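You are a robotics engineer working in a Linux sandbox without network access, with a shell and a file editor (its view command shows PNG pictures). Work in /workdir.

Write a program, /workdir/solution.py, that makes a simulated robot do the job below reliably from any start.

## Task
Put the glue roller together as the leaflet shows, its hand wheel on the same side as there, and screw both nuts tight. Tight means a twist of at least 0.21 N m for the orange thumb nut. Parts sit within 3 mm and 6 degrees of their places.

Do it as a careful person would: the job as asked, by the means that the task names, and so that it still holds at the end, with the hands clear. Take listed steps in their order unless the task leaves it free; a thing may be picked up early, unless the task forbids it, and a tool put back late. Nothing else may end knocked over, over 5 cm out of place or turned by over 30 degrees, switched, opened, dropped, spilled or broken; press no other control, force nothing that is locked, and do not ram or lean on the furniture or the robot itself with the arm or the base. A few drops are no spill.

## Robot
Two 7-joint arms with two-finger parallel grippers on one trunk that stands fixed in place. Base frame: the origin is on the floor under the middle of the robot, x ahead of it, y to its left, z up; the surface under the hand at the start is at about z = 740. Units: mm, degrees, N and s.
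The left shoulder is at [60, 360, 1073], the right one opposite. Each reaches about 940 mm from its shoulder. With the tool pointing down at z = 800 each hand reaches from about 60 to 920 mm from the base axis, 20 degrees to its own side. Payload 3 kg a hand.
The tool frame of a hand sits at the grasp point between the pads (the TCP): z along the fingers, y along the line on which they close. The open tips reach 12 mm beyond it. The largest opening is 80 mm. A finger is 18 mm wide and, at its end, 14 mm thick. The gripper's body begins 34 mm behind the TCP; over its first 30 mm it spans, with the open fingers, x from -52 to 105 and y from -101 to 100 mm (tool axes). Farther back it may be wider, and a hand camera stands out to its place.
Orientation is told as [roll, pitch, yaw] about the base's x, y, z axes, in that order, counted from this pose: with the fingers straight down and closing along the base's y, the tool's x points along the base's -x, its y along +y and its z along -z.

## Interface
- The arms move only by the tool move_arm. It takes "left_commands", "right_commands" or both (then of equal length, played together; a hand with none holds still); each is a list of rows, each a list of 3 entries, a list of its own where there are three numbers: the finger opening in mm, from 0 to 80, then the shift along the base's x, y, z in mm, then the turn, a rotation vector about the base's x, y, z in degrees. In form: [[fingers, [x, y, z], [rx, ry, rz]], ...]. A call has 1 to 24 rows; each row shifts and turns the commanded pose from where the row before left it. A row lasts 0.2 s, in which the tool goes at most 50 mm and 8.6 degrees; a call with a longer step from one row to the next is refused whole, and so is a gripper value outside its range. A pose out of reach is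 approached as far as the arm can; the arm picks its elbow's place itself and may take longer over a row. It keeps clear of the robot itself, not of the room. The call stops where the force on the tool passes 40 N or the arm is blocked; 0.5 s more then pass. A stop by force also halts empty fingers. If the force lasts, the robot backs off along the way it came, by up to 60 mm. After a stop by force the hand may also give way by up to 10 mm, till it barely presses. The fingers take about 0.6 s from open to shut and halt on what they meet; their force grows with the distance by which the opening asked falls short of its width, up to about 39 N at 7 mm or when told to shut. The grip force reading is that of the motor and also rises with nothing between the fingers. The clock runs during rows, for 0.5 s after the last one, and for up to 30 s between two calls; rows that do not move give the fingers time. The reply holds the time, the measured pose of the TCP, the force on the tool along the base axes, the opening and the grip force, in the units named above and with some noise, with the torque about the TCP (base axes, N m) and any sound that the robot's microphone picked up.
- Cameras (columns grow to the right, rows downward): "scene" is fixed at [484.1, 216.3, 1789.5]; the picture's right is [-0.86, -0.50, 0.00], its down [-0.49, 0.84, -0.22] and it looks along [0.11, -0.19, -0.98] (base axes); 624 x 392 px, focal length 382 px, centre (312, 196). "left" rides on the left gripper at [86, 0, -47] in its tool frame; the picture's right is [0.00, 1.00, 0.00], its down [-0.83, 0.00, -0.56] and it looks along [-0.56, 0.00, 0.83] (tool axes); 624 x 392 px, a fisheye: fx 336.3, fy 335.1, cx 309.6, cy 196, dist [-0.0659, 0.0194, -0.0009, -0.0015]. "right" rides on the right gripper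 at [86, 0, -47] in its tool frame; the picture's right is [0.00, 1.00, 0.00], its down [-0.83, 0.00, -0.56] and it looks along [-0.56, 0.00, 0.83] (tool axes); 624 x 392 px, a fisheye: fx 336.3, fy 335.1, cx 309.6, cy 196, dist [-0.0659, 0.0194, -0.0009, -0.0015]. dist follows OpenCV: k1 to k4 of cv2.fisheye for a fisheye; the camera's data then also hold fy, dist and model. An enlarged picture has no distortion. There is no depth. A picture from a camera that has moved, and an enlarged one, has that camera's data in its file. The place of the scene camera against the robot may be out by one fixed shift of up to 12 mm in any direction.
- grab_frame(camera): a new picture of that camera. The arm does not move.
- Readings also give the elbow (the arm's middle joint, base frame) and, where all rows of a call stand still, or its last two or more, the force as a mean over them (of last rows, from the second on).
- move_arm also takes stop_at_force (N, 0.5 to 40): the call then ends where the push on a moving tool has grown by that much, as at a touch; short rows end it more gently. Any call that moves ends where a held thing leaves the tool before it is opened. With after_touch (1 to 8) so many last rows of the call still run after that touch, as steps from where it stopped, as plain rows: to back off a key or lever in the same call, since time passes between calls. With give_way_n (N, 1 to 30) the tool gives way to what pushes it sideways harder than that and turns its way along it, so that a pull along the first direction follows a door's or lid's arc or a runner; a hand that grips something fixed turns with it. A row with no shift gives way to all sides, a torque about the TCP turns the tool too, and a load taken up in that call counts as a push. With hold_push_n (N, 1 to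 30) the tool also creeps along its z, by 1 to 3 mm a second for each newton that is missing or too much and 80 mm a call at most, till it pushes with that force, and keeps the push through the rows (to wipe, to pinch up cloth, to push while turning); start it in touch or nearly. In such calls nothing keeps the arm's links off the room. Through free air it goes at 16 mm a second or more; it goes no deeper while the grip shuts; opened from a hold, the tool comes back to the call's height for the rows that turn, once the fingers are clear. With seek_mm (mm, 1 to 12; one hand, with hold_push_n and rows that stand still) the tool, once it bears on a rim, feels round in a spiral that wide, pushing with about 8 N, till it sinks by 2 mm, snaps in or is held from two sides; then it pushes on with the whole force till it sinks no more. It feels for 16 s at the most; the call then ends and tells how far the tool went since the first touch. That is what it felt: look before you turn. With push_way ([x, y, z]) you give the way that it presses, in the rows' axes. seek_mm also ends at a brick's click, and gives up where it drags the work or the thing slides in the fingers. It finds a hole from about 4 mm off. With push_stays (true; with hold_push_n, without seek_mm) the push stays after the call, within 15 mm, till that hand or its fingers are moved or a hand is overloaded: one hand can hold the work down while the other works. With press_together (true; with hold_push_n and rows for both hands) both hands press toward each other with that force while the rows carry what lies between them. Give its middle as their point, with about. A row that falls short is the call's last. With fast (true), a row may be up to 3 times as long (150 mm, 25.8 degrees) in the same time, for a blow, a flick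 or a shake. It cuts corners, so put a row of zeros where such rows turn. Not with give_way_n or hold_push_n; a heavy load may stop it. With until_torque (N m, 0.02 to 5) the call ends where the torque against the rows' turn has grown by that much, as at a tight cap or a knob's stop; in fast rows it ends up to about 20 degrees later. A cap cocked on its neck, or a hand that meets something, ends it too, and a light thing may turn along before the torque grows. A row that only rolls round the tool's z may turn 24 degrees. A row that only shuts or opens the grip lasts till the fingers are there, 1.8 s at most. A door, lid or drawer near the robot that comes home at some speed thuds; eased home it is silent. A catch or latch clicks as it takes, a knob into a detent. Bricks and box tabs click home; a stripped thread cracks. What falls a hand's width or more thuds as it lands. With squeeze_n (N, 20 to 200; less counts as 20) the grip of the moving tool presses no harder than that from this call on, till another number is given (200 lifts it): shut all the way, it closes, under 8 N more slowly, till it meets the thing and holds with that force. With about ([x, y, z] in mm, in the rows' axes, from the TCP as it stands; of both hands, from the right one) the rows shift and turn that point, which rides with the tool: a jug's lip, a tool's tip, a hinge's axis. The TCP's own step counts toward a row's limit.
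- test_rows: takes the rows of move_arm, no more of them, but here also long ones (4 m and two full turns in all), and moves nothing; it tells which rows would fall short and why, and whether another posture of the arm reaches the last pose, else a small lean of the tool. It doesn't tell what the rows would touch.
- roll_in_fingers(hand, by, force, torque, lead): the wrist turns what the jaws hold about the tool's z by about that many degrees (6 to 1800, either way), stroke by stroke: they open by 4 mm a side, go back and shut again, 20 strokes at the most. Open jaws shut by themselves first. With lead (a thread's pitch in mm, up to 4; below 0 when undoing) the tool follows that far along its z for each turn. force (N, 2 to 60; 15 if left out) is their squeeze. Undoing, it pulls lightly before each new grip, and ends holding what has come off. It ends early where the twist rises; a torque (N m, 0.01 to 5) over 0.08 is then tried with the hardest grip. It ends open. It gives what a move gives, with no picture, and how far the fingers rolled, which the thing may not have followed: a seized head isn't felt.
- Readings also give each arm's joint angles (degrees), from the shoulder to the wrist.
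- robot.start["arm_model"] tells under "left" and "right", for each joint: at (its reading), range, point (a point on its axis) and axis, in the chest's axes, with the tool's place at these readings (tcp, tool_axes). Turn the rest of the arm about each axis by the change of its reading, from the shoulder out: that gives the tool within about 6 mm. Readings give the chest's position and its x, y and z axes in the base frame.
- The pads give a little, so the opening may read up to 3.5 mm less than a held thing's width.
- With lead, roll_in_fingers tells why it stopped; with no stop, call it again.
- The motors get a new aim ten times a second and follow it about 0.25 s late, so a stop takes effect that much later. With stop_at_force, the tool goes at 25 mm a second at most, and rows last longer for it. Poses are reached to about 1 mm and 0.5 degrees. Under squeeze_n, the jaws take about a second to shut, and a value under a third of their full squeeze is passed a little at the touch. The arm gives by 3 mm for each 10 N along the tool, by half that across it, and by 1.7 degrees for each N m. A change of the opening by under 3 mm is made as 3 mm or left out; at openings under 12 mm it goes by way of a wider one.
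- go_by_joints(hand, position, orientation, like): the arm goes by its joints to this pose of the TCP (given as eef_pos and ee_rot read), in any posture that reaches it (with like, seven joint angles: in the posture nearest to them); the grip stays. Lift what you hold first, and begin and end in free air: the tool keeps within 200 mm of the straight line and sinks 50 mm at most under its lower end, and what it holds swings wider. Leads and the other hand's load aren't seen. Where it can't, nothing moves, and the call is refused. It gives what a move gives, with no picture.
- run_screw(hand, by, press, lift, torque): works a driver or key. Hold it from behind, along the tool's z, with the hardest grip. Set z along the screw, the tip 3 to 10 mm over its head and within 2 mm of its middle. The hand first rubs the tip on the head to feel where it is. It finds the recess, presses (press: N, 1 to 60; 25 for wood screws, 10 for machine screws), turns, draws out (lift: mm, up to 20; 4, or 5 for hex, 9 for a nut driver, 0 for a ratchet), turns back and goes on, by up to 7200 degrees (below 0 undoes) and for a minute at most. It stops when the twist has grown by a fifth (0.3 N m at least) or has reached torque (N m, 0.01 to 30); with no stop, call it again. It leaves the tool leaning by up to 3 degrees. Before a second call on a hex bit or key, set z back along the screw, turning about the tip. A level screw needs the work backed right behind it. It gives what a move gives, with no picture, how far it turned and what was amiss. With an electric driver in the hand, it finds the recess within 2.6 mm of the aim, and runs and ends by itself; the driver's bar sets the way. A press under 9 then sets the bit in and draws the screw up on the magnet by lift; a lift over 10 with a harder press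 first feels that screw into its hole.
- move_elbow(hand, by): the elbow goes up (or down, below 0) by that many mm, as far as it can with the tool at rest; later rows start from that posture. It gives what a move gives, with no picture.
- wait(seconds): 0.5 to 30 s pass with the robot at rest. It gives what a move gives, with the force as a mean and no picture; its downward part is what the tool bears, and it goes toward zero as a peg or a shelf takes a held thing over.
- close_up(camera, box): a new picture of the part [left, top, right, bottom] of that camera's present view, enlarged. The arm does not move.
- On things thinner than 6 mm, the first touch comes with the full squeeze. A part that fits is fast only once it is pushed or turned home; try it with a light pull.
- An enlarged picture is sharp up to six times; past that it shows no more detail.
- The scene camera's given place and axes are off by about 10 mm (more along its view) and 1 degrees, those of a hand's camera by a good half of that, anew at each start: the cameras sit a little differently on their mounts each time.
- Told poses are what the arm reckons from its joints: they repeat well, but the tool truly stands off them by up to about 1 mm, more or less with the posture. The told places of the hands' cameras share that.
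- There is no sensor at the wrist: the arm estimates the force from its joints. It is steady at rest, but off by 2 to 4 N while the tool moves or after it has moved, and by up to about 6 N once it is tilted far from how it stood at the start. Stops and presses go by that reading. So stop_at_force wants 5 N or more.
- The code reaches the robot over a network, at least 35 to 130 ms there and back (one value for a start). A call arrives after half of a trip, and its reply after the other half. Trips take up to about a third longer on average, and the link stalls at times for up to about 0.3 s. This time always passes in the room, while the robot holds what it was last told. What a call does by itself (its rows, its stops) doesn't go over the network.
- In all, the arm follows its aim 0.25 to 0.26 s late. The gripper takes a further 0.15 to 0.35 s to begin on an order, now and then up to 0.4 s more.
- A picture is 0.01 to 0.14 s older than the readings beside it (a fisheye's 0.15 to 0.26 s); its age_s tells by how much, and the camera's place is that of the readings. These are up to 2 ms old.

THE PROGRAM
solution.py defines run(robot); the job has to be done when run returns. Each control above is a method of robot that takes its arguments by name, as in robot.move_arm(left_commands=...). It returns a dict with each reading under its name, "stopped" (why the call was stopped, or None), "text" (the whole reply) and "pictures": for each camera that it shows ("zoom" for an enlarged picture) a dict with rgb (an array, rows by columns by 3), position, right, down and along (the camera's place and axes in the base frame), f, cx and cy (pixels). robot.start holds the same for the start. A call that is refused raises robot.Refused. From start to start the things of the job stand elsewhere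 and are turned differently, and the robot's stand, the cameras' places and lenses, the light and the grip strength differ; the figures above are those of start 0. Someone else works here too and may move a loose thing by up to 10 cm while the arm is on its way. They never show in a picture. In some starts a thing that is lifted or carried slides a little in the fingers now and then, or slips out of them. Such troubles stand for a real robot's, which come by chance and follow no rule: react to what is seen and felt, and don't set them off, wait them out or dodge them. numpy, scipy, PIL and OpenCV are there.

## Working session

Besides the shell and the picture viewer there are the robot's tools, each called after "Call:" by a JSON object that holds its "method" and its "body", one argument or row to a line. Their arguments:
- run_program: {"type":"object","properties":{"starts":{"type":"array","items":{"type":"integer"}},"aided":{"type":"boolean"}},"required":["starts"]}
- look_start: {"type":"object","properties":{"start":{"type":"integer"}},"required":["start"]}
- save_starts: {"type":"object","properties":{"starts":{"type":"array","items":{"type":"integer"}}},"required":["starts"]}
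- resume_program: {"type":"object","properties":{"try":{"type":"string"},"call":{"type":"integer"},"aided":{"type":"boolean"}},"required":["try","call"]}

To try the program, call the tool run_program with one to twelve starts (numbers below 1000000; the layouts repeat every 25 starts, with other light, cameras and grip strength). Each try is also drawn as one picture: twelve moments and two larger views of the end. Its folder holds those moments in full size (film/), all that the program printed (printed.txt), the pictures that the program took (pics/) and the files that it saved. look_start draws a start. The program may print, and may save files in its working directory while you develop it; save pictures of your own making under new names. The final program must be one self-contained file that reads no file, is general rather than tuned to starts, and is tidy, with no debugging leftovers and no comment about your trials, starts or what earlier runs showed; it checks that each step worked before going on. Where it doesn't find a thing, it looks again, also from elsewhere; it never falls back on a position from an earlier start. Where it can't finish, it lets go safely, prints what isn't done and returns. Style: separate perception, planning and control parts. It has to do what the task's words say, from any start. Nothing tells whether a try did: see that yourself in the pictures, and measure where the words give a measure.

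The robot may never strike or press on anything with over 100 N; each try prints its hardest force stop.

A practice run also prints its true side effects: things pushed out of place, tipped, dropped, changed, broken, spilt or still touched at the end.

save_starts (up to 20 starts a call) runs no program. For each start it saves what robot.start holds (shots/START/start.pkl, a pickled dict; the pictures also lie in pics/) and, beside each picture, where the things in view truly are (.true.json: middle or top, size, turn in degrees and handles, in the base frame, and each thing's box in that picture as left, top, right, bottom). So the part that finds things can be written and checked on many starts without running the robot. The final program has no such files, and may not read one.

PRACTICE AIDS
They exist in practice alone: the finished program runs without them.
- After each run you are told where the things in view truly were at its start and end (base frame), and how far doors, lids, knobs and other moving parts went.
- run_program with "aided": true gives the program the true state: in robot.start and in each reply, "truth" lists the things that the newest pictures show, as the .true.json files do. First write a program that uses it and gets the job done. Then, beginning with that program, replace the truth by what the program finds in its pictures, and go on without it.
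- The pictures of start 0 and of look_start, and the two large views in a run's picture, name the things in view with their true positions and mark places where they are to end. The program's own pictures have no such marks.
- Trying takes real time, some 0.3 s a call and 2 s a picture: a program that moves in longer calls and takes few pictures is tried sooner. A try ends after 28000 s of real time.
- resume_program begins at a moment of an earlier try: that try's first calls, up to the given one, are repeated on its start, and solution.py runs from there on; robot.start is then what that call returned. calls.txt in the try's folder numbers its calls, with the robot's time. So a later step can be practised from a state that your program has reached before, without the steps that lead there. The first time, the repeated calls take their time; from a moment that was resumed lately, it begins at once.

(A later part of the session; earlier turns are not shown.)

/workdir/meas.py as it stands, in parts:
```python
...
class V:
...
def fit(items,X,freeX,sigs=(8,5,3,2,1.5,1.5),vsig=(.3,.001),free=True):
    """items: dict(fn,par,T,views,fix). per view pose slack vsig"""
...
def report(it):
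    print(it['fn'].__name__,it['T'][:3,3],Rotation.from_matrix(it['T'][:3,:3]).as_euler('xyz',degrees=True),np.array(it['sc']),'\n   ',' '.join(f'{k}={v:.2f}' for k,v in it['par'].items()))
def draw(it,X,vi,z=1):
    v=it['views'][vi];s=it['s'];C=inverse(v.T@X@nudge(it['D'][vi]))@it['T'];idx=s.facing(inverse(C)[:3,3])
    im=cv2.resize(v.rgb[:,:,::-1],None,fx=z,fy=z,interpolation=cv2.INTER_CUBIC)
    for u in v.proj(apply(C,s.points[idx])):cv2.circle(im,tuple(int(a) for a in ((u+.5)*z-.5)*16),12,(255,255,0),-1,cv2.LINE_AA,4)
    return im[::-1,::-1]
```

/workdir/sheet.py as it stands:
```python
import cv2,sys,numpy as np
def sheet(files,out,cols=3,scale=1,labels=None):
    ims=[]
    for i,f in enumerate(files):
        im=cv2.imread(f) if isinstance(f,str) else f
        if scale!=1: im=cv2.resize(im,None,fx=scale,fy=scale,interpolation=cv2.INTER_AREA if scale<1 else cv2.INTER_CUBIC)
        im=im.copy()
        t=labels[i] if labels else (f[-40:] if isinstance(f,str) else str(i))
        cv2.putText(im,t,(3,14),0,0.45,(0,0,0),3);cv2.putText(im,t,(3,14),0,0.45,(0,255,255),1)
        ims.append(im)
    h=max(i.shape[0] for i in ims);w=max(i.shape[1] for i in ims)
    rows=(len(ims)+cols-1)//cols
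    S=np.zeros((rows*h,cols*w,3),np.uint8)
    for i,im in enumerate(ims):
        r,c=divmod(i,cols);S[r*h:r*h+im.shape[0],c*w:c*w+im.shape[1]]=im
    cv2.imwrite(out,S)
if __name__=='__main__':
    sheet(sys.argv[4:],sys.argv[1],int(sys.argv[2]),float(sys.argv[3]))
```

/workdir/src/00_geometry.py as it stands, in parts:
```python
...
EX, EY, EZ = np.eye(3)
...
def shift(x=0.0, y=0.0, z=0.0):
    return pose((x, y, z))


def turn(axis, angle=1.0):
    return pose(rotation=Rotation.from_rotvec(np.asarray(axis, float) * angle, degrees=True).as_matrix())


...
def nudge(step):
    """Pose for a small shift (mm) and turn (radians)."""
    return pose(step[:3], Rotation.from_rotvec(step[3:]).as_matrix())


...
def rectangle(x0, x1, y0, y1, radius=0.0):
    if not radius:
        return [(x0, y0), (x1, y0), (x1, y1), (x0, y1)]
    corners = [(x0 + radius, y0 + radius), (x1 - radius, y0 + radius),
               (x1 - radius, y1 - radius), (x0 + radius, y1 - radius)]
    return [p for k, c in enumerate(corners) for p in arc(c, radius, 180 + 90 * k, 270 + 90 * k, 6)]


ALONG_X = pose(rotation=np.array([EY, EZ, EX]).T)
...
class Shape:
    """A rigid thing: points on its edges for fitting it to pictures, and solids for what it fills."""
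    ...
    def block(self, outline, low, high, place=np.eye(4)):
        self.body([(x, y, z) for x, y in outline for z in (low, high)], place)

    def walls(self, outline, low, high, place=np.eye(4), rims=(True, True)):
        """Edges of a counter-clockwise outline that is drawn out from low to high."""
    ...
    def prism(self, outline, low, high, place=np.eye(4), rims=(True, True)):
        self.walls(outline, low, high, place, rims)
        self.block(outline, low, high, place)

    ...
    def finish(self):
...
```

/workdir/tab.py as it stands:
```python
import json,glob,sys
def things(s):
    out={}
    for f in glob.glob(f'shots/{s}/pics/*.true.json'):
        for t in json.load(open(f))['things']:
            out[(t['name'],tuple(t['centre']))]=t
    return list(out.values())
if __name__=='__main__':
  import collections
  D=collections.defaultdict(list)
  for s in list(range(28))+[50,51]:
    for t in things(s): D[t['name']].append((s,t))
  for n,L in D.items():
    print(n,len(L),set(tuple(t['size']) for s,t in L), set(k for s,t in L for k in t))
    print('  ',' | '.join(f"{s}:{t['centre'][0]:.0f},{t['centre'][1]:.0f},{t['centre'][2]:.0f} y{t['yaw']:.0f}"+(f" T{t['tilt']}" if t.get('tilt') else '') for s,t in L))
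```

View /workdir/start0/pics/000_scene.png

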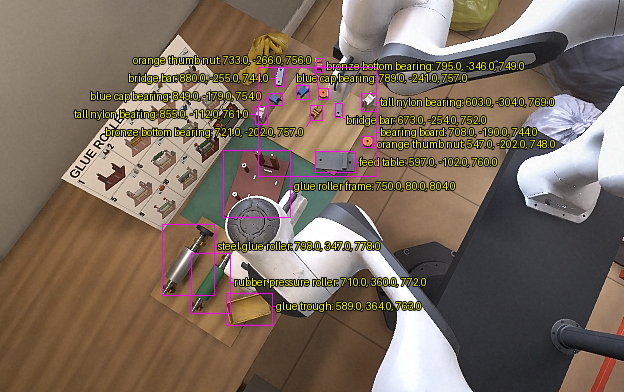

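```bash
cd /workdir; ./py -c "
import pickle,json
s=pickle.load(open('shots/0/start.pkl','rb'))
print(s.keys())
print(s['text'][:1500])
print(json.dumps(s['arm_model'],default=str)[:2500])
for c,p in s['pictures'].items(): print(c,{k:(v if k!='rgb' else v.shape) for k,v in p.items()})
"; cat shots/0/pics/000_scene.true.json | head -c 3500; ls shots/0/pics; ls runs/008_start5 runs/008_start5/film | head -60; cat tmp/q.py tmp/m4.py
```

```text
dict_keys(['stopped', 'text', 'time', 'left_eef_pos', 'left_ee_rot', 'left_contact_force', 'left_moment', 'left_finger_gap', 'left_grip_force', 'left_joint angles', 'left_elbow', 'right_eef_pos', 'right_ee_rot', 'right_contact_force', 'right_moment', 'right_finger_gap', 'right_grip_force', 'right_joint angles', 'right_elbow', 'chest position', 'chest axes', 'pictures', 'arm_model'])
time: 0.0
left_eef_pos: [579.9, 196.9, 1042.7]
left_ee_rot: [0.0, 0.0, -0.1]
left_contact_force: [0.0, 0.0, 0.0]
left_moment: [0.0, 0.0, 0.0]
left_finger_gap: 79.9
left_grip_force: 0.0
left_joint angles: [12.2, 1.2, 5.2, 121.5, -0.1, 57.4, 17.4]
left_elbow: [144.9, 334.2, 1387.0]
right_eef_pos: [625.9, -211.6, 1041.3]
right_ee_rot: [0.0, 0.0, 0.0]
right_contact_force: [0.0, 0.0, 0.0]
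right_moment: [0.0, 0.0, 0.0]
right_finger_gap: 79.9
right_grip_force: 0.1
right_joint angles: [9.7, 7.9, 5.2, 113.0, -0.8, 59.1, 15.3]
right_elbow: [182.0, -331.8, 1375.1]
chest position: [0.0, -0.1, 1073.3]
chest axes: [[1.0, -0.0004, 0.0], [0.0004, 1.0, 0.0], [0.0, 0.0, 1.0]]
{"left": {"at": [12.19, 1.16, 5.23, 121.47, -0.14, 57.38, 17.44], "range": [[-164.0, 164.0], [-99.0, 99.0], [-164.0, 164.0], [6.0, 174.0], [-164.0, 164.0], [-33.0, 179.0], [-209.0, 119.0]], "point": [[60.0, 360.0, 0.0], [60.0, 360.0, 0.0], [66.2, 358.7, 315.9], [144.9, 334.0, 314.3], [495.9, 223.6, 176.7], [495.9, 223.6, 176.7], [579.8, 197.2, 69.7]], "axis": [[0.0, 0.0, -1.0], [0.2112, 0.9774, 0.0], [-0.0197, 0.0043, -0.9998], [0.2993, 0.9541, -0.0018], [-0.8033, 0.2531, 0.5391], [0.3006, 0.9537, 0.0003], [-0.0001, -0.0002, 1.0]], "slides": [false, false, false, false, false, false, false], "tcp": [579.8, 197.2, -30.3], "tool_axes": [[-1.0, 0.0009, -0.0001], [0.0009, 1.0, 0.0002], [0.0001, 0.0002, -1.0]]}, "right": {"at": [9.74, 7.94, 5.19, 112.98, -0.84, 59.1, 15.32], "range": [[-164.0, 164.0], [-99.0, 99.0], [-164.0, 164.0], [6.0, 174.0], [-164.0, 164.0], [-33.0, 179.0], [-209.0, 119.0]], "point": [[60.0, -360.0, 0.0], [60.0, -360.0, 0.0], [103.0, -352.6, 313.0], [181.9, -331.5, 301.6], [540.9, -234.5, 175.3], [540.9, -234.5, 175.3], [625.9, -211.2, 68.3]], "axis": [[0.0, 0.0, 1.0], [-0.1691, 0.9856, 0.0], [0.1361, 0.0234, 0.9904], [-0.2568, 0.9664, 0.0125], [0.8277, 0.2266, -0.5133], [-0.2641, 0.9645, 0.0], [0.0003, 0.0, -1.0]], "slides": [false, false, false, false, false, false, false], "tcp": [625.9, -211.2, -31.7], "tool_axes": [[-1.0, 0.0002, -0.0003], [0.0002, 1.0, 0.0], [0.0003, 0.0, -1.0]]}}
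scene {'position': array([ 484.1,  216.3, 1789.5]), 'right': array([-0.8647, -0.5023,  0.    ]), 'down': array([-0.49  ,  0.8437, -0.2194]), 'along': array([ 0.1102, -0.1897, -0.9756]), 'f': 382.4, 'cx': 312.0, 'cy': 196.0, 'age_s': 0.094, 'rgb': (392, 624, 3)}
right {'position': array([ 540.2, -211.1, 1088.6]), 'right': array([0.e+00, 1.e+00, 9.e-04]), 'down': array([ 8.273e-01, -6.000e-04,  5.618e-01]), 'along': array([ 5.618e-01,  8.000e-04, -8.273e-01]), 'f': 336.3, 'cx': 309.6, 'cy': 196.0, 'fy': 335.1, 'dist': array([-0.0659,  0.0194, -0.0009, -0.0015]), 'model': 'fisheye', 'age_s': 0.17, 'rgb': (392, 624, 3)}
left {'position': array([ 493.8,  197. , 1090.9]), 'right': array([6.0e-04, 1.0e+00, 1.4e-03]), 'down': array([ 0.8276, -0.0013,  0.5614]), 'along': array([ 0.5614,  0.0009, -0.8276]), 'f': 336.3, 'cx': 309.6, 'cy': 196.0, 'fy': 335.1, 'dist': array([-0.0659,  0.0194, -0.0009, -0.0015]), 'model': 'fisheye', 'age_s': 0.219, 'rgb': (392, 624, 3)}
{"time_s": 0.0, "things": [{"name": "glue roller frame", "centre": [750.0, 80.0, 804.0], "size": [200.0, 140.0, 128.0], "yaw": 106.0, "tilt": 0, "foot_top_z": [740.0, 868.0], "box": [223, 150, 290, 217]}, {"name": "glue trough", "centre": [589.0, 364.0, 763.0], "size": [108.0, 58.0, 30.0], "yaw": 46.0, "tilt": 0, "foot_top_z": [748.0, 778.0], "box": [226, 293, 272, 325]}, {"name": "steel glue roller", "centre": [798.0, 347.0, 778.0], "size": [198.0, 50.0, 50.0], "yaw": -90.0, "tilt": 0, "foot_top_z": [753.0, 803.0], "box": [162, 224, 214, 295]}, {"name": "rubber pressure roller", "centre": [710.0, 360.0, 772.0], "size": [172.0, 36.0, 36.0], "yaw": -90.0, "tilt": 0, "foot_top_z": [754.0, 790.0], "box": [191, 253, 230, 313]}, {"name": "bronze bottom bearing", "centre": [795.0, -346.0, 749.0], "size": [19.0, 36.0, 18.0],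 "yaw": 30.0, "tilt": 0, "foot_top_z": [740.0, 758.0], "box": [316, 58, 322, 72]}, {"name": "tall nylon bearing", "centre": [855.0, -112.0, 761.0], "size": [19.0, 36.0, 43.0], "yaw": 15.0, "tilt": 0, "foot_top_z": [740.0, 783.0], "box": [255, 106, 267, 124]}, {"name": "blue cap bearing", "centre": [849.0, -179.0, 754.0], "size": [19.0, 36.0, 17.0], "yaw": 83.0, "tilt": 17, "foot_top_z": [740.0, 767.0], "box": [268, 93, 282, 105]}, {"name": "bridge bar", "centre": [673.0, -254.0, 752.0], "size": [18.0, 60.0, 8.0], "yaw": -155.0, "tilt": 0, "foot_top_z": [748.0, 756.0], "box": [335, 103, 342, 117]}, {"name": "bronze bottom bearing", "centre": [721.0, -202.0, 757.0], "size": [19.0, 36.0, 18.0], "yaw": 172.0, "tilt": 0, "foot_top_z": [748.0, 766.0], "box": [310, 105, 322, 120]}, {"name": "tall nylon bearing", "centre": [603.0, -304.0, 769.0], "size": [19.0, 36.0, 43.0], "yaw": -13.0, "tilt": 0, "foot_top_z": [748.0, 791.0], "box": [361, 93, 376, 111]}, {"name": "blue cap bearing", "centre": [789.0, -241.0, 757.0], "size": [19.0, 36.0, 17.0], "yaw": 167.0, "tilt": 0, "foot_top_z": [748.0, 765.0], "box": [296, 85, 309, 99]}, {"name": "bridge bar", "centre": [880.0, -255.0, 744.0], "size": [18.0, 60.0, 8.0], "yaw": -157.0, "tilt": 0, "foot_top_z": [740.0, 748.0], "box": [275, 67, 284, 86]}, {"name": "feed table", "centre": [597.0, -102.0, 760.0], "size": [112.0, 52.0, 24.0], "yaw": 26.0, "tilt": 0, "foot_top_z": [748.0, 772.0], "box": [315, 151, 355, 172]}, {"name": "orange thumb nut", "centre": [733.0, -266.0, 756.0], "size": [30.0, 30.0, 17.0], "yaw": 134.0, "tilt": 0, "foot_top_z": [748.0, 765.0], "box": [318, 88, 328, 99]}, {"name": "orange thumb nut", "centre": [547.0, -202.0, 748.0], "size": [30.0, 30.0, 17.0], "yaw": 146.0, "tilt": 0, "foot_top_z": [740.0, 757.0], "box":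 [362, 136, 373, 147]}, {"name": "bearing board", "centre": [708.0, -190.0, 744.0], "size": [250.0, 260.0, 8.0], "yaw": -90.0, "tilt": 0, "foot_top_z": [740.0, 748.0], "box": [258, 67, 376, 176]}]}000_left.json
000_left.png
000_left.true.json
000_right.json
000_right.png
000_right.true.json
000_scene.json
000_scene.png
000_scene.true.json
runs/008_start5:
calls.txt
film
film.png
pics
printed.txt
solution.py

runs/008_start5/film:
00_0s.png
01_7s.png
02_12s.png
03_18s.png
04_23s.png
05_29s.png
06_29s.png
07_34s.png
08_39s.png
09_45s.png
10_50s.png
11_51s.png
import pickle,numpy as np,sys,glob
sys.path.insert(0,'.')
from base import *
np.set_printoptions(precision=2,suppress=True,linewidth=150)
def cam(p):
    T=np.eye(4);T[:3,:3]=np.array([p['right'],p['down'],p['along']]).T;T[:3,3]=p['position'];return T
def show(T,C):
    M=np.linalg.inv(T)@C
    return np.r_[M[:3,3],Rot.from_matrix(M[:3,:3]).as_euler('zyx',degrees=True)]
for s in (0,1,2,5):
    d=pickle.load(open(f'shots/{s}/start.pkl','rb'))
    for h in('left','right'):
        T=np.eye(4);T[:3,:3]=ori(*d[h+'_ee_rot']);T[:3,3]=d[h+'_eef_pos']
        print(s,h,show(T,cam(d['pictures'][h])),d['pictures'][h]['f'],d['pictures'][h]['cx'],d['pictures'][h]['dist'])
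for k in range(8):
    r=pickle.load(open(f'runs/005_start5/F{k}.pkl','rb'));T=np.eye(4);T[:3,3],T[:3,:3]=r['tcp'];print(show(T,cam(r['pictures']['zoom'])))
V={k:pickle.load(open(f'runs/005_start5/F{k}.pkl','rb'))['pictures']['zoom'] for k in range(8)}
pts={'FL':{0:(102,401),1:(88,421),2:(187,552),4:(355,581),6:(494,398),7:(84,481)},
'FR':{0:(431,551),1:(457,553),2:(510,394),4:(461,281),6:(305,145),7:(532,483)},
'BL':{2:(114,341),4:(112,465),6:(308,538)},'BR':{0:(497,337),1:(502,374),4:(274,221),6:(123,264)},
'studL':{0:(207,132),1:(219,157),2:(122,226),4:(137,329),6:(332,500),7:(177,178)},
'studR':{0:(496,222),1:(478,193),2:(403,131),4:(293,110),6:(129,206),7:(440,178)},
'pinL':{0:(165,200),1:(177,193),2:(152,305),4:(232,377),6:(413,434),7:(160,206)},
'pinR':{0:(466,304),1:(458,239),2:(448,197),4:(368,146),6:(214,160),7:(458,206)},
'pilL':{0:(194,339),1:(197,319),2:(263,403),4:(347,403),6:(418,336),7:(215,327)},
'pilR':{0:(356,403),1:(357,359),2:(419,335),4:(406,271),6:(321,206),7:(400,326)},
'locBL':{0:(298,285),2:(231,315),4:(207,369),6:(262,417),7:(263,359)},'locFL':{0:(253,363),4:(307,409),6:(351,353),7:(254,410)},'locR':{0:(408,372),2:(375,304),4:(315,280),6:(227,271)}}
from scipy.optimize import least_squares
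names=list(pts)
def res(x):
    X=np.eye(4);X[:3,3]=x[:3];X[:3,:3]=Rot.from_rotvec(x[3:6],degrees=True).as_matrix();o=[]
    for i,n in enumerate(names):
        for k,(u,v) in pts[n].items():
            q=np.linalg.inv(cam(V[k])@X)@np.r_[x[6+3*i:9+3*i],1]
            o+=[V[k]['f']*q[0]/q[2]+V[k]['cx']-(623-u),V[k]['f']*q[1]/q[2]+V[k]['cy']-(623-v)]
    return o
s=least_squares(res,np.r_[np.zeros(6),np.tile([740,-16,780],len(names))]);print(s.x[:6],np.std(s.fun))
Rz=Rot.from_euler('z',114,degrees=True).as_matrix()
for i,n in enumerate(names):print(n,Rz@(s.x[6+3*i:9+3*i]-[740,-16,740]))
from meas import *
d='runs/007_start5/'
X,par=pickle.load(open('tmp/XL2.pkl','rb'))
it=dict(fn=frame,T=shift(757.3,-23.4,740)@turn(EZ,-114.29),views=[V(f'runs/005_start5/F{k}.pkl') for k in (0,1,4,6,7)]+[V(d+f'F{k}.pkl') for k in range(13) if k not in(2,4)],fix=['ux','t'])
X=fit([it],X,True,(6,4,3,2,1.5),vsig=(.4,.001));report(it);print(X[:3,3],rotation_vector(X))
d='runs/006_start5/'
def VV(n,ks):return [V(f'{d}{n}{k}.pkl') for k in ks]
its=[dict(fn=trough,T=pose([554,198.2,746.5],Rotation.from_euler('xyz',[7.23,2.32,-107.07],degrees=True).as_matrix()),views=VV('tr',[0,1,2,3,4])),
dict(fn=board,T=shift(700,254,740)@turn(EZ,-89)@shift(0,0),views=VV('rub',[0,1,2,3,4])+VV('st',[0,1,2])),
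dict(fn=leaflet,T=shift(866,13,740)@turn(EZ,-90),views=[V(f'runs/005_start5/F{k}.pkl') for k in (0,1,2,7)]+VV('st',[0,1,2])+[V(f'runs/004_start5/z{k}.pkl') for k in (0,3,7,8,11,12,13,14,15)])]
its[1]['par']=dict(l=125,w=130,x=70,t=4,y0=2,y1=90,cw=14,h0=36,h1=42,v=11)
its[1]['T']=shift(700,254,740)@turn(EZ,-89);its[1]['fn']=lambda **k:board(**k);
fit(its,X,False,(16,12,8,5,5,5,5,4,3,2,1.5),vsig=(.4,.001))
for it in its:report(it)
sheet([draw(its[i],X,k) for i,k in((1,0),(1,6),(2,1),(2,5),(2,13),(2,12))],'tmp/d.png',3,.8)
```

```bash
cd /workdir; ls runs/006_start5 runs/004_start5 | head -150 | tr '\n' ' '; ./py -c "
from sheet import *
import cv2
ims=[cv2.imread(f'shots/{s}/pics/000_{h}.png')[::-1,::-1] for s in (0,5,10) for h in ('left','right')]
sheet(ims,'tmp/a.png',2,1.3)
"
```

```text
runs/004_start5: a.pkl a_left.png calls.txt film film.png pics printed.txt solution.py z0.pkl z0_zoom.png z1.pkl z10.pkl z10_zoom.png z11.pkl z11_zoom.png z12.pkl z12_zoom.png z13.pkl z13_zoom.png z14.pkl z14_zoom.png z15.pkl z15_zoom.png z1_zoom.png z2.pkl z2_zoom.png z3.pkl z3_zoom.png z4.pkl z4_zoom.png z5.pkl z5_zoom.png z6.pkl z6_zoom.png z7.pkl z7_zoom.png z8.pkl z8_zoom.png z9.pkl z9_zoom.png  runs/006_start5: G0.pkl G0_zoom.png G1.pkl G1_zoom.png G2.pkl G2_zoom.png G3.pkl G3_zoom.png Gpose0.pkl Gpose1.pkl Gpose2.pkl Gpose3.pkl H0.pkl H0_zoom.png H1.pkl H1_zoom.png H2.pkl H2_zoom.png H3.pkl H3_zoom.png bar0.pkl bar0_zoom.png bar1.pkl bar1_zoom.png bar2.pkl bar2_zoom.png bar3.pkl bar3_zoom.png bar4.pkl bar4_zoom.png bl0.pkl bl0_zoom.png bl1.pkl bl1_zoom.png bl2.pkl bl2_zoom.png bl3.pkl bl3_zoom.png bl4.pkl bl4_zoom.png br0.pkl br0_zoom.png br1.pkl br1_zoom.png br2.pkl br2_zoom.png br3.pkl br3_zoom.png br4.pkl br4_zoom.png calls.txt film film.png ft0.pkl ft0_zoom.png ft1.pkl ft1_zoom.png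 ft2.pkl ft2_zoom.png ft3.pkl ft3_zoom.png ft4.pkl ft4_zoom.png nt0.pkl nt0_zoom.png nt1.pkl nt1_zoom.png nt2.pkl nt2_zoom.png nut0.pkl nut0_zoom.png nut1.pkl nut1_zoom.png nut2.pkl nut20.pkl nut20_zoom.png nut21.pkl nut21_zoom.png nut22.pkl nut22_zoom.png nut23.pkl nut23_zoom.png nut24.pkl nut24_zoom.png nut2_zoom.png nut3.pkl nut3_zoom.png nut4.pkl nut4_zoom.png ny0.pkl ny0_zoom.png ny1.pkl ny1_zoom.png ny2.pkl ny2_zoom.png ny3.pkl ny3_zoom.png ny4.pkl ny4_zoom.png pics printed.txt rub0.pkl rub0_zoom.png rub1.pkl rub1_zoom.png rub2.pkl rub2_zoom.png 
```

View /workdir/tmp/a.png

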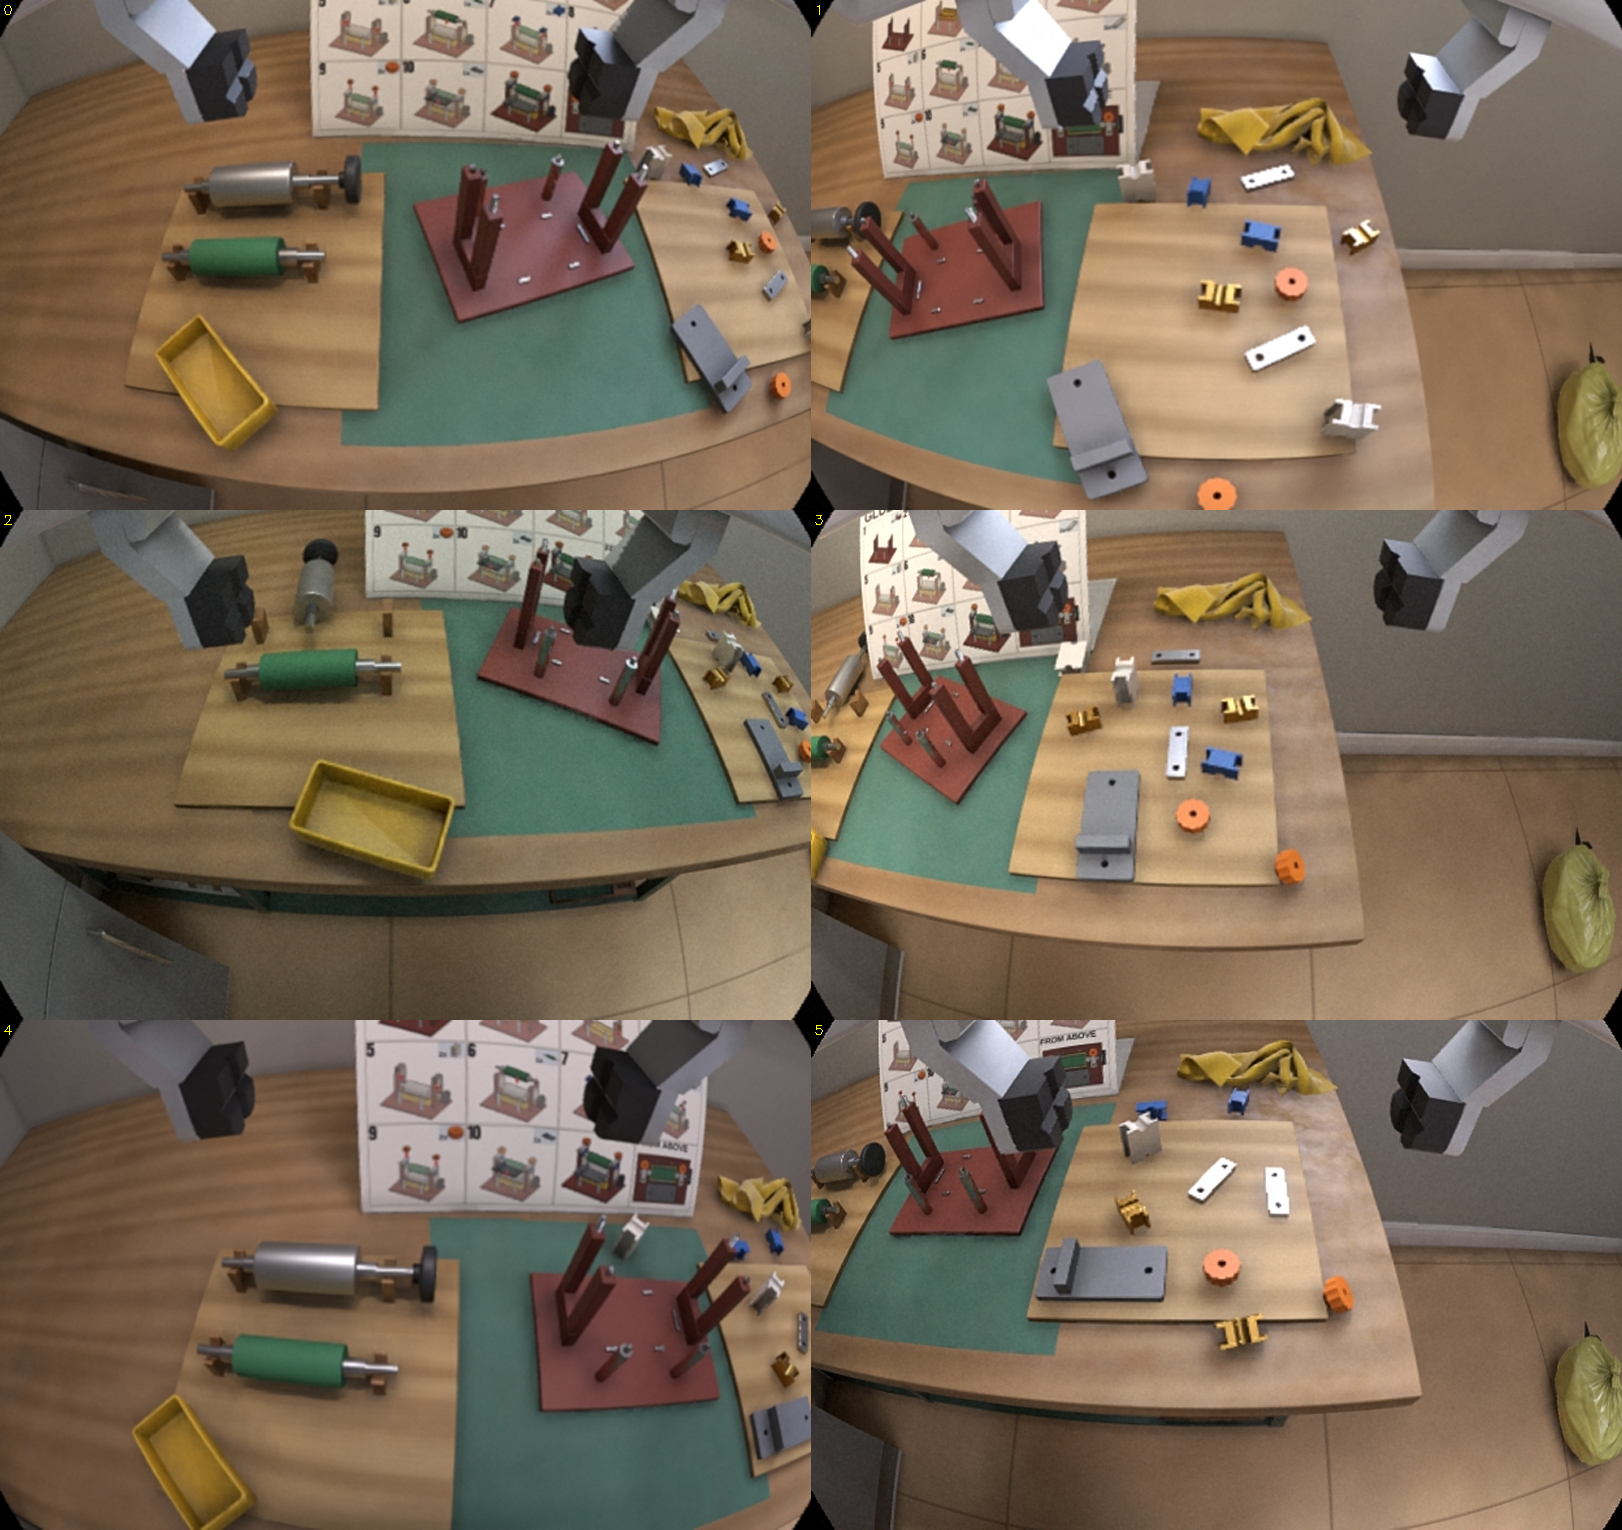

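```bash
cd /workdir; ./py -c "
from sheet import *
import cv2
ims=[cv2.imread(f'runs/006_start5/{n}_zoom.png')[::-1,::-1] for n in ('br0','br2','ny0','nt0','bl0','bar0','ft0','nut0','nut20','tr0','rub0','st0')]
ims+=[cv2.imread(f'runs/007_start5/{n}_zoom.png')[::-1,::-1] for n in ('F0','F5','H0','G0')]
sheet(ims,'tmp/a.png',4,.7)
"
```

```text
(no output)
```

View /workdir/tmp/a.png

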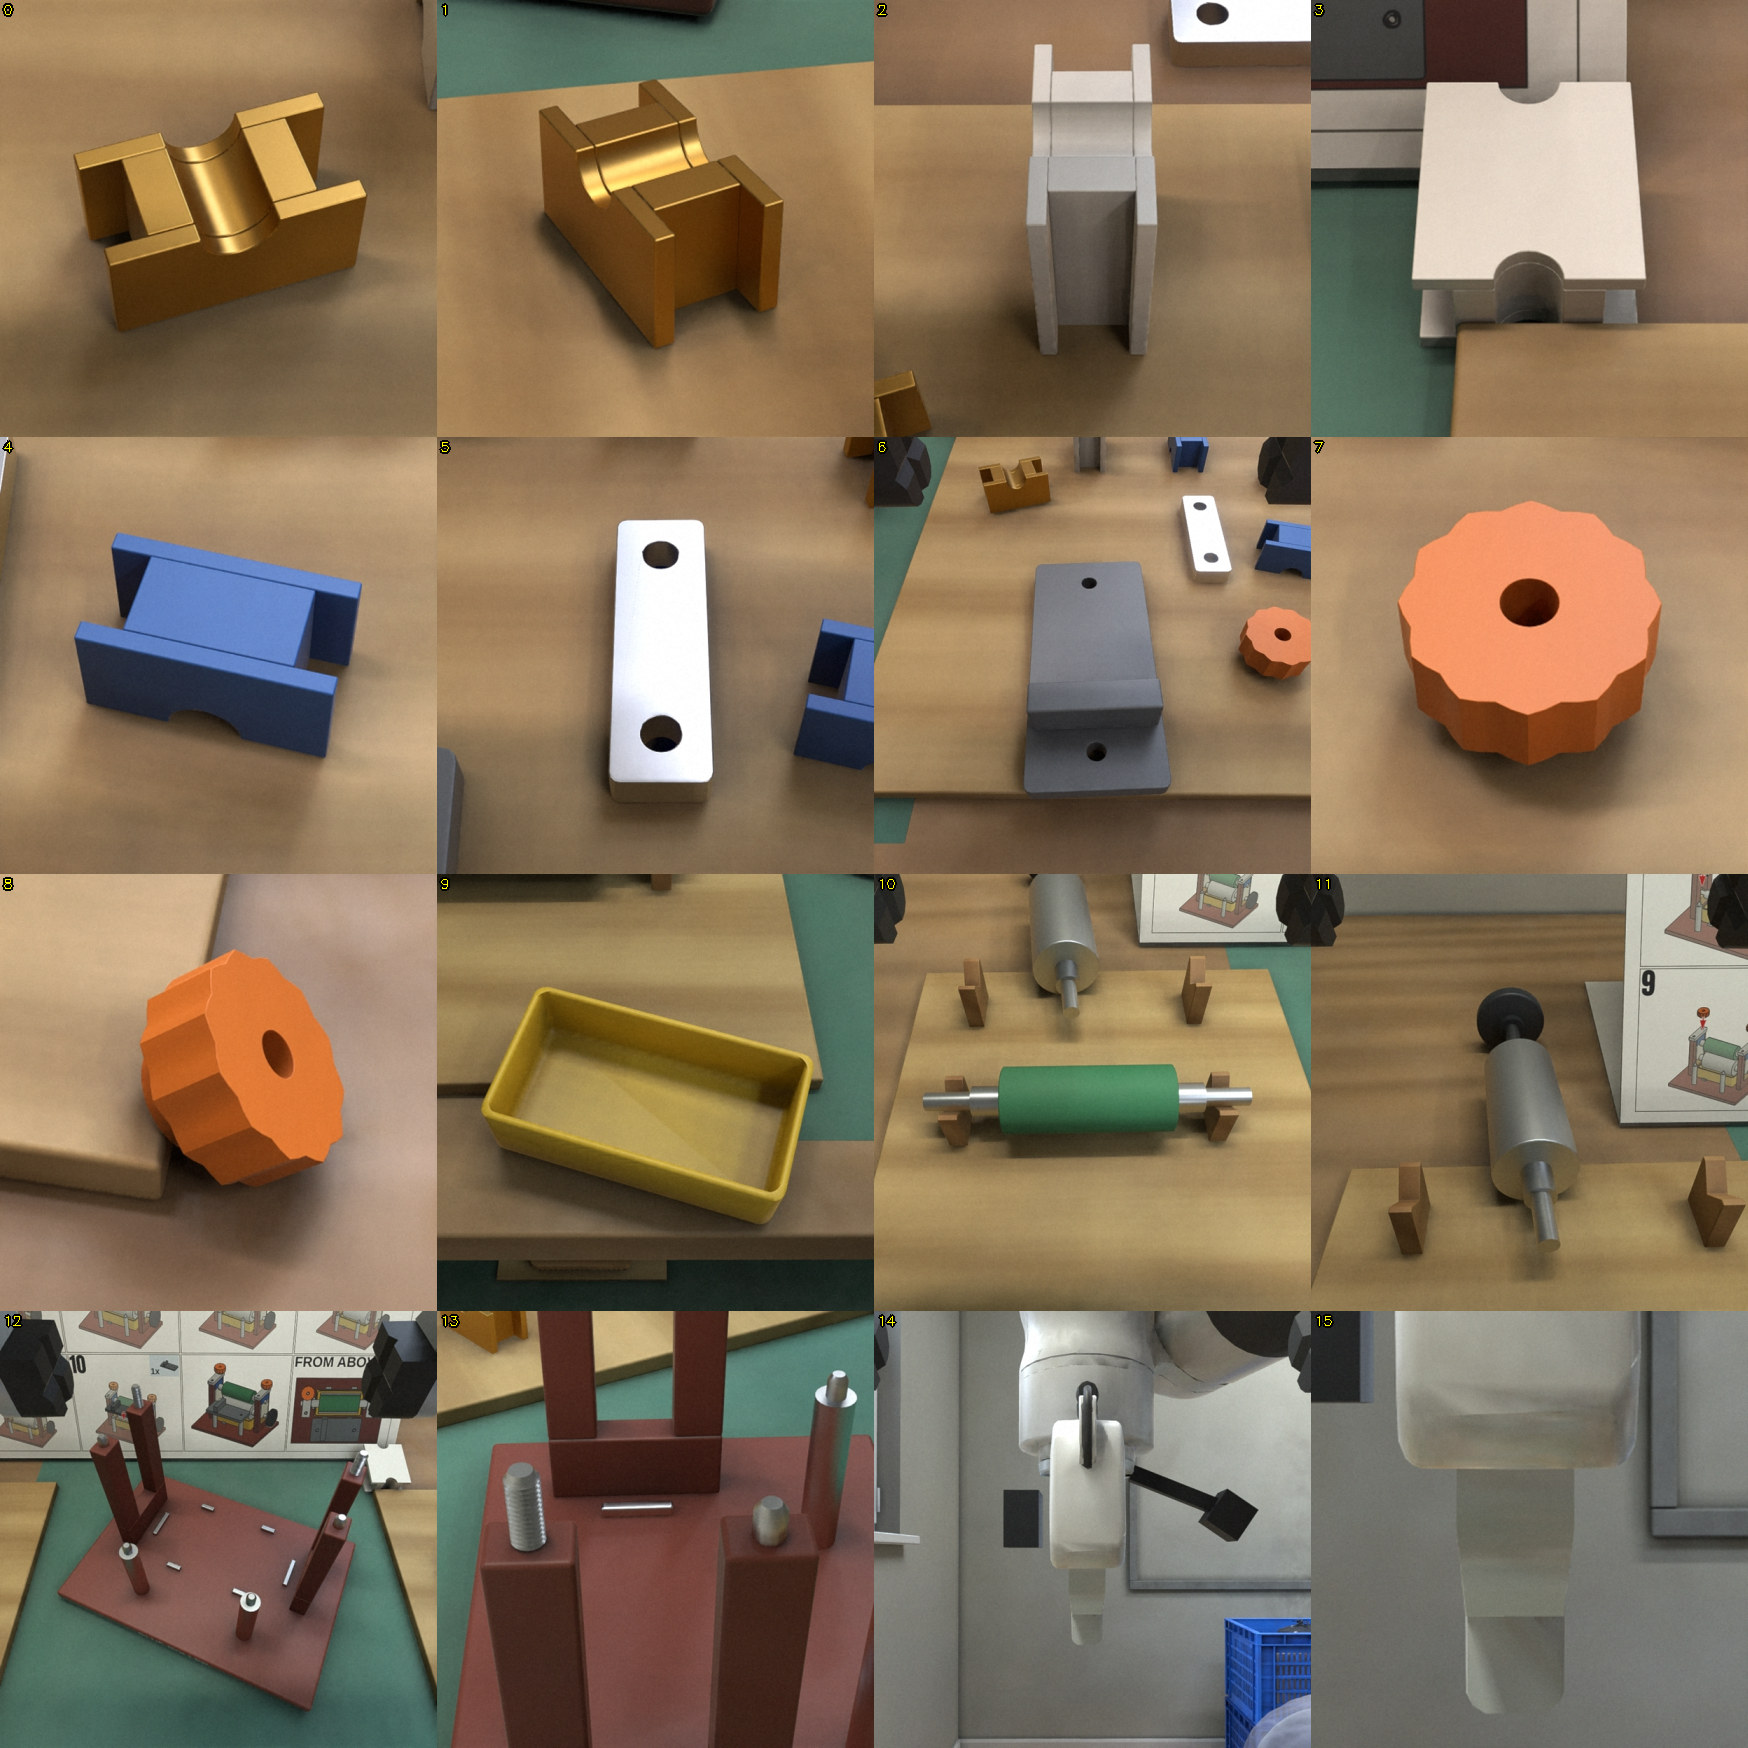

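```bash
cd /workdir; cat > tmp/lay.py <<'EOF'
import numpy as np
from tab import things
for s in range(25):
    T=things(s);d={}
    for t in T:d.setdefault(t['name'],[]).append(t)
    f=d['glue roller frame'][0];a=np.radians(f['yaw']);ex=np.array([np.cos(a),np.sin(a)]);ey=np.array([-ex[1],ex[0]])
    o=np.array(f['centre'][:2])+18*ey
    R=[np.linalg.norm(o+g*72*ex+20*ey-[60,-360]) for g in(-1,1)];L=[np.linalg.norm(o+g*72*ex+20*ey-[60,360]) for g in(-1,1)]
    b={n:[(int(t['centre'][0]),int(t['centre'][1]),int(t['yaw'])) for t in v] for n,v in d.items() if 'board' in n}
    print(s,f['centre'][:2],f['yaw'],'R',np.round(R),'L',np.round(L),b.get('bearing board'),[(n,v) for n,v in b.items() if n!='bearing board'],[ (int(t['centre'][0]),int(t['centre'][1]),int(t['yaw'])) for t in d.get('rubber pressure roller',[])])
print(set(t['name'] for s in range(25) for t in things(s)))
EOF
./py tmp/lay.py
```

```text
0 [750.0, 80.0] 106.0 R [764. 806.] L [763. 671.] [(708, -190, -90)] [] [(710, 360, -90)]
1 [770.0, -49.0] -178.0 R [830. 694.] L [901. 782.] None [('roller board', [(695, 239, -91)])] [(698, 249, -91)]
2 [748.0, 38.0] 71.0 R [716. 828.] L [733. 717.] [(708, -240, -90)] [] [(721, 336, -91)]
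3 [789.0, 26.0] -24.0 R [814. 900.] L [730. 874.] None [('roller board', [(753, 315, -93)])] [(755, 325, -93)]
4 [658.0, -23.0] -178.0 R [736. 605.] L [791. 676.] [(708, -240, -90)] [] [(711, 290, -89)]
5 [740.0, -16.0] -114.0 R [842. 734.] L [812. 824.] None [('roller board', [(700, 254, -89)])] [(702, 264, -89)]
6 [742.0, 84.0] -63.0 R [862. 847.] L [710. 815.] None [('roller board', [(695, 354, -90)])] [(697, 364, -90)]
7 [759.0, 0.0] -160.0 R [854. 711.] L [863. 769.] None [('roller board', [(708, 304, -89)])] [(709, 314, -89)]
8 [740.0, -22.0] -93.0 R [829. 761.] L [786. 847.] None [('roller board', [(708, 250, -90)])] [(710, 260, -90)]
9 [794.0, -79.0] 157.0 R [815. 708.] L [932. 791.] [(758, -340, -90)] [] [(746, 192, -92)]
10 [746.0, -38.0] -93.0 R [827. 762.] L [798. 861.] None [('roller board', [(715, 260, -94)])] [(718, 270, -94)]
11 [740.0, -27.0] -95.0 R [828. 757.] L [791. 848.] None [('roller board', [(710, 248, -87)])] [(712, 259, -87)]
12 [749.0, -8.0] -104.0 R [850. 759.] L [804. 838.] [(708, -290, -90)] [] [(685, 296, -93)]
13 [738.0, -20.0] -90.0 R [826. 765.] L [779. 847.] None [('roller board', [(691, 284, -108)])] [(695, 293, -108)]
14 [742.0, -17.0] -96.0 R [835. 761.] L [790. 844.] None [('roller board', [(701, 265, -94)])] [(704, 275, -94)]
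15 [746.0, 29.0] 149.0 R [795. 721.] L [831. 687.] None [('roller board', [(701, 300, -93)])] [(704, 309, -93)]
16 [774.0, -20.0] -110.0 R [869. 770.] L [840. 859.] None [('roller board', [(708, 250, -90)])] [(710, 260, -90)]
17 [738.0, 30.0] -90.0 R [852. 783.] L [761. 821.] [(708, -240, -90)] [] [(718, 350, -97)]
18 [665.0, -70.0] 6.0 R [619. 752.] L [663. 775.] [(708, -290, -90)] [] [(706, 275, -97)]
19 [740.0, -28.0] -109.0 R [835. 737.] L [811. 836.] [(708, -290, -90)] [] [(700, 295, -89)]
20 [756.0, -77.0] -78.0 R [804. 780.] L [803. 900.] [(708, -340, -90)] [] [(701, 189, -89)]
21 [770.0, 4.0] -90.0 R [866. 803.] L [800. 862.] [(708, -290, -90)] [] [(696, 268, -89)]
22 [791.0, -89.0] -82.0 R [834. 805.] L [845. 934.] None [('roller board', [(697, 212, -100)])] [(701, 221, -100)]
23 [774.0, -14.0] -78.0 R [850. 817.] L [793. 882.] None [('roller board', [(704, 249, -88)])] [(705, 259, -88)]
24 [738.0, 30.0] -90.0 R [852. 783.] L [761. 821.] None [('roller board', [(703, 305, -94)])] [(705, 315, -94)]
{'bronze bottom bearing', 'bearing board', 'glue roller frame', 'feed table', 'roller board', 'tall nylon bearing', 'glue trough', 'bridge bar', 'rubber pressure roller', 'steel glue roller', 'orange thumb nut', 'blue cap bearing'}
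```

```bash
cd /workdir; cat > tmp/col.py <<'EOF'
import numpy as np,cv2,pickle
from sheet import sheet
ims=[]
for s in range(24):
  for h in('left','right'):
    rgb=pickle.load(open(f'shots/{s}/start.pkl','rb'))['pictures'][h]['rgb'][110:,60:-60]
    L=np.log(cv2.GaussianBlur(rgb.astype(np.float32),(0,0),1.)+8)
    a=L[...,0]-L[...,1];b=L[...,1]-L[...,2]
    H,_,_=np.histogram2d(-b.ravel(),a.ravel(),[210,200],[[-1.5,.6],[-1,1]])
    im=cv2.applyColorMap((np.log1p(H)*35).clip(0,255).astype(np.uint8),cv2.COLORMAP_JET)
    im[150,:]=128;im[:,100]=128;im[100,::3]=200;im[50,::3]=200;im[::3,150]=200;im[::3,50]=200
    ims.append(im)
sheet(ims,'tmp/a.png',8,1)
EOF
./py tmp/col.py
```

```text
(no output)
```

View /workdir/tmp/a.png

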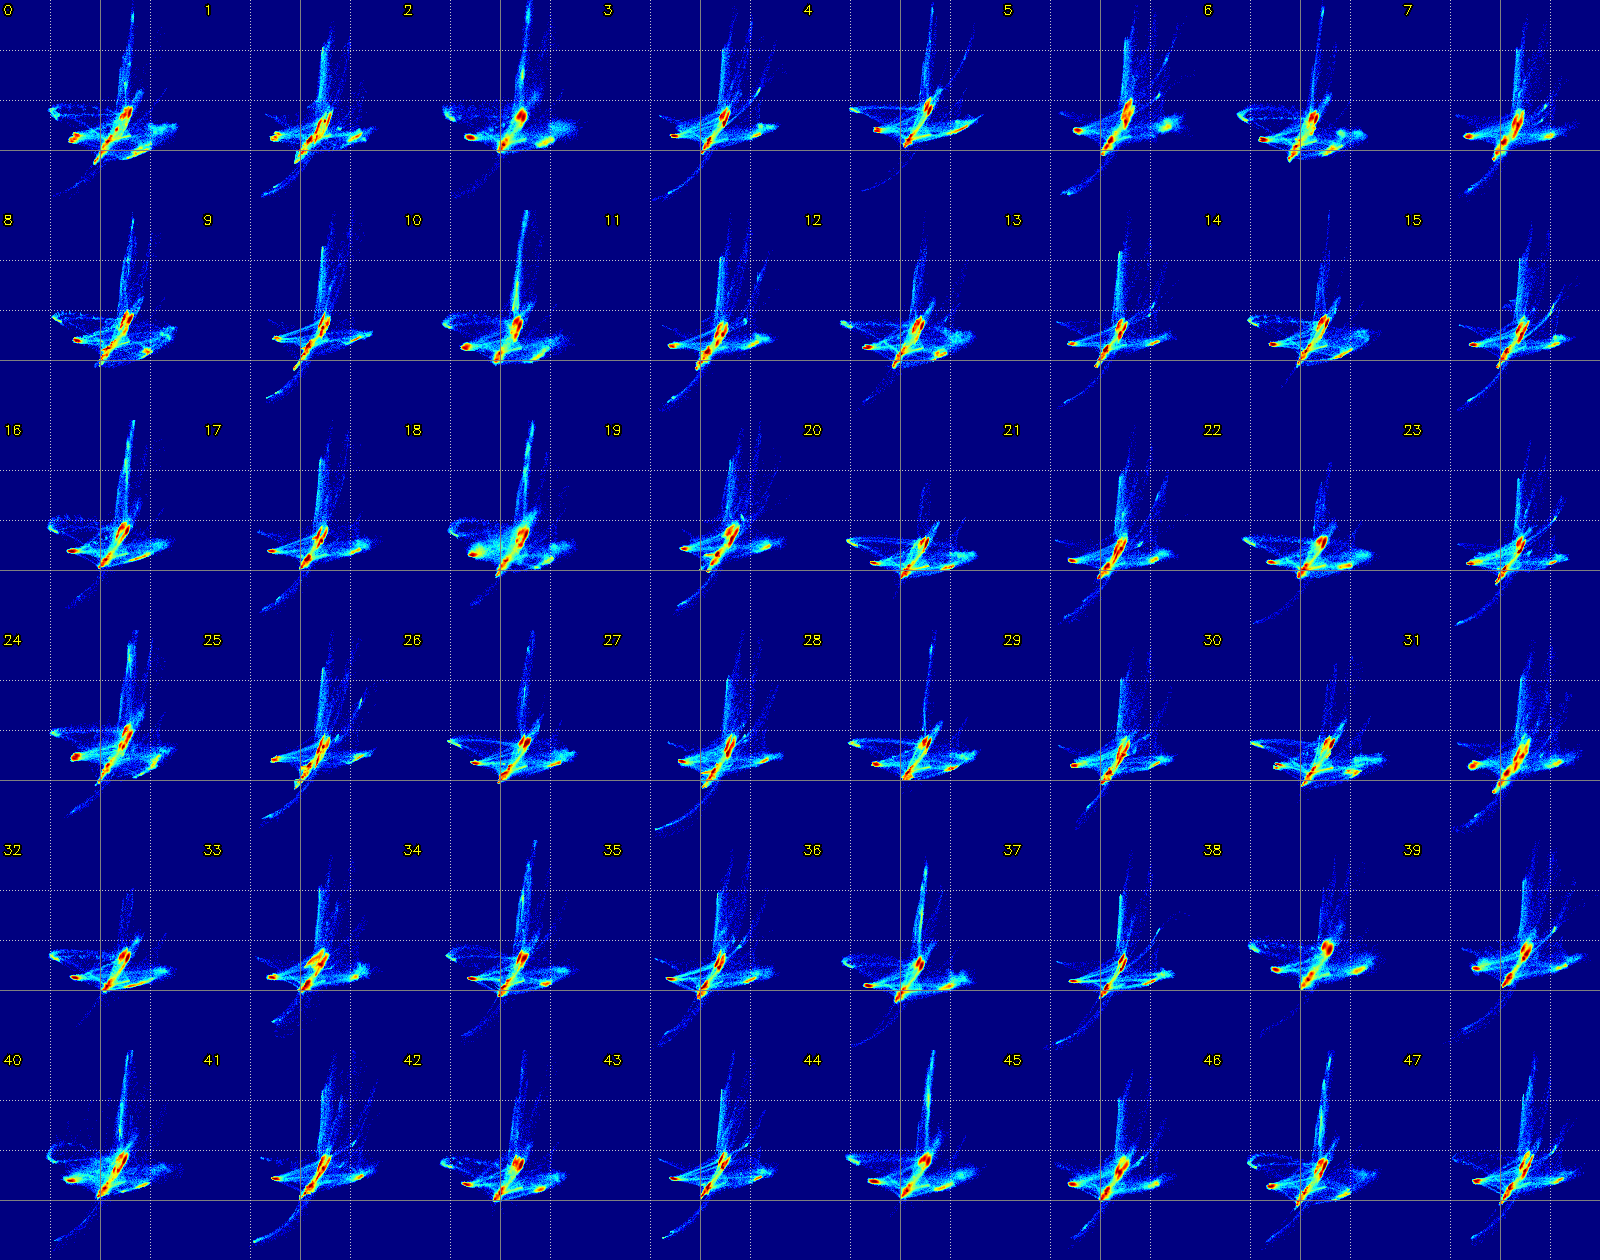

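```bash
cd /workdir; cat > tmp/m5.py <<'EOF'
from meas import *
import dims
X,par=pickle.load(open('tmp/XL2.pkl','rb'))
X=nudge(np.r_[.9,2.7,-1,np.radians([-.56,-.42,-.02])])
d='runs/006_start5/'
def VV(n,ks):return [V(f'{d}{n}{k}.pkl') for k in ks]
def board(l=125,w=130,x0=-80,x1=60,t=4,y0=2,y1=90,cw=14,h0=37,h1=43,v=11,dv=11,b=.5):
    s=Shape(3,1.);s.prism(rectangle(-l,l,-w,w),0,8);s.bevel=b
    for x in(x0,x1):
      for y,h in((y0,h0),(y1,h1)):
        s.walls([(y-cw,8),(y+cw,8),(y+cw,h),(y+v,h),(y,h-dv),(y-v,h),(y-cw,h)],x-t,x+t,ALONG_X);s.block(rectangle(y-cw,y+cw,8,h-dv),x-t,x+t,ALONG_X)
    return s.finish()
it=dict(fn=board,T=shift(700,254,740)@turn(EZ,-89),views=VV('rub',[0,1,2,3,4])+VV('st',[0,1,2]),fix=['b'])
fit([it],X,False,(8,5,5,5,5,4,3,2,1.5),vsig=(.4,.001));report(it)
sheet([draw(it,X,k) for k in (0,1,2,3,5,6)],'tmp/d.png',3,1)
EOF
./py tmp/m5.py
```

```text
board [700.11 254.08 740.55] [  0.11   0.07 -89.14] [0.93 0.92 0.7  0.66 0.74 1.   1.08 0.78] 
    l=124.64 w=129.47 x0=-82.12 x1=61.85 t=4.99 y0=2.11 y1=90.07 cw=13.98 h0=35.83 h1=41.70 v=11.03 dv=11.24 b=0.50
```

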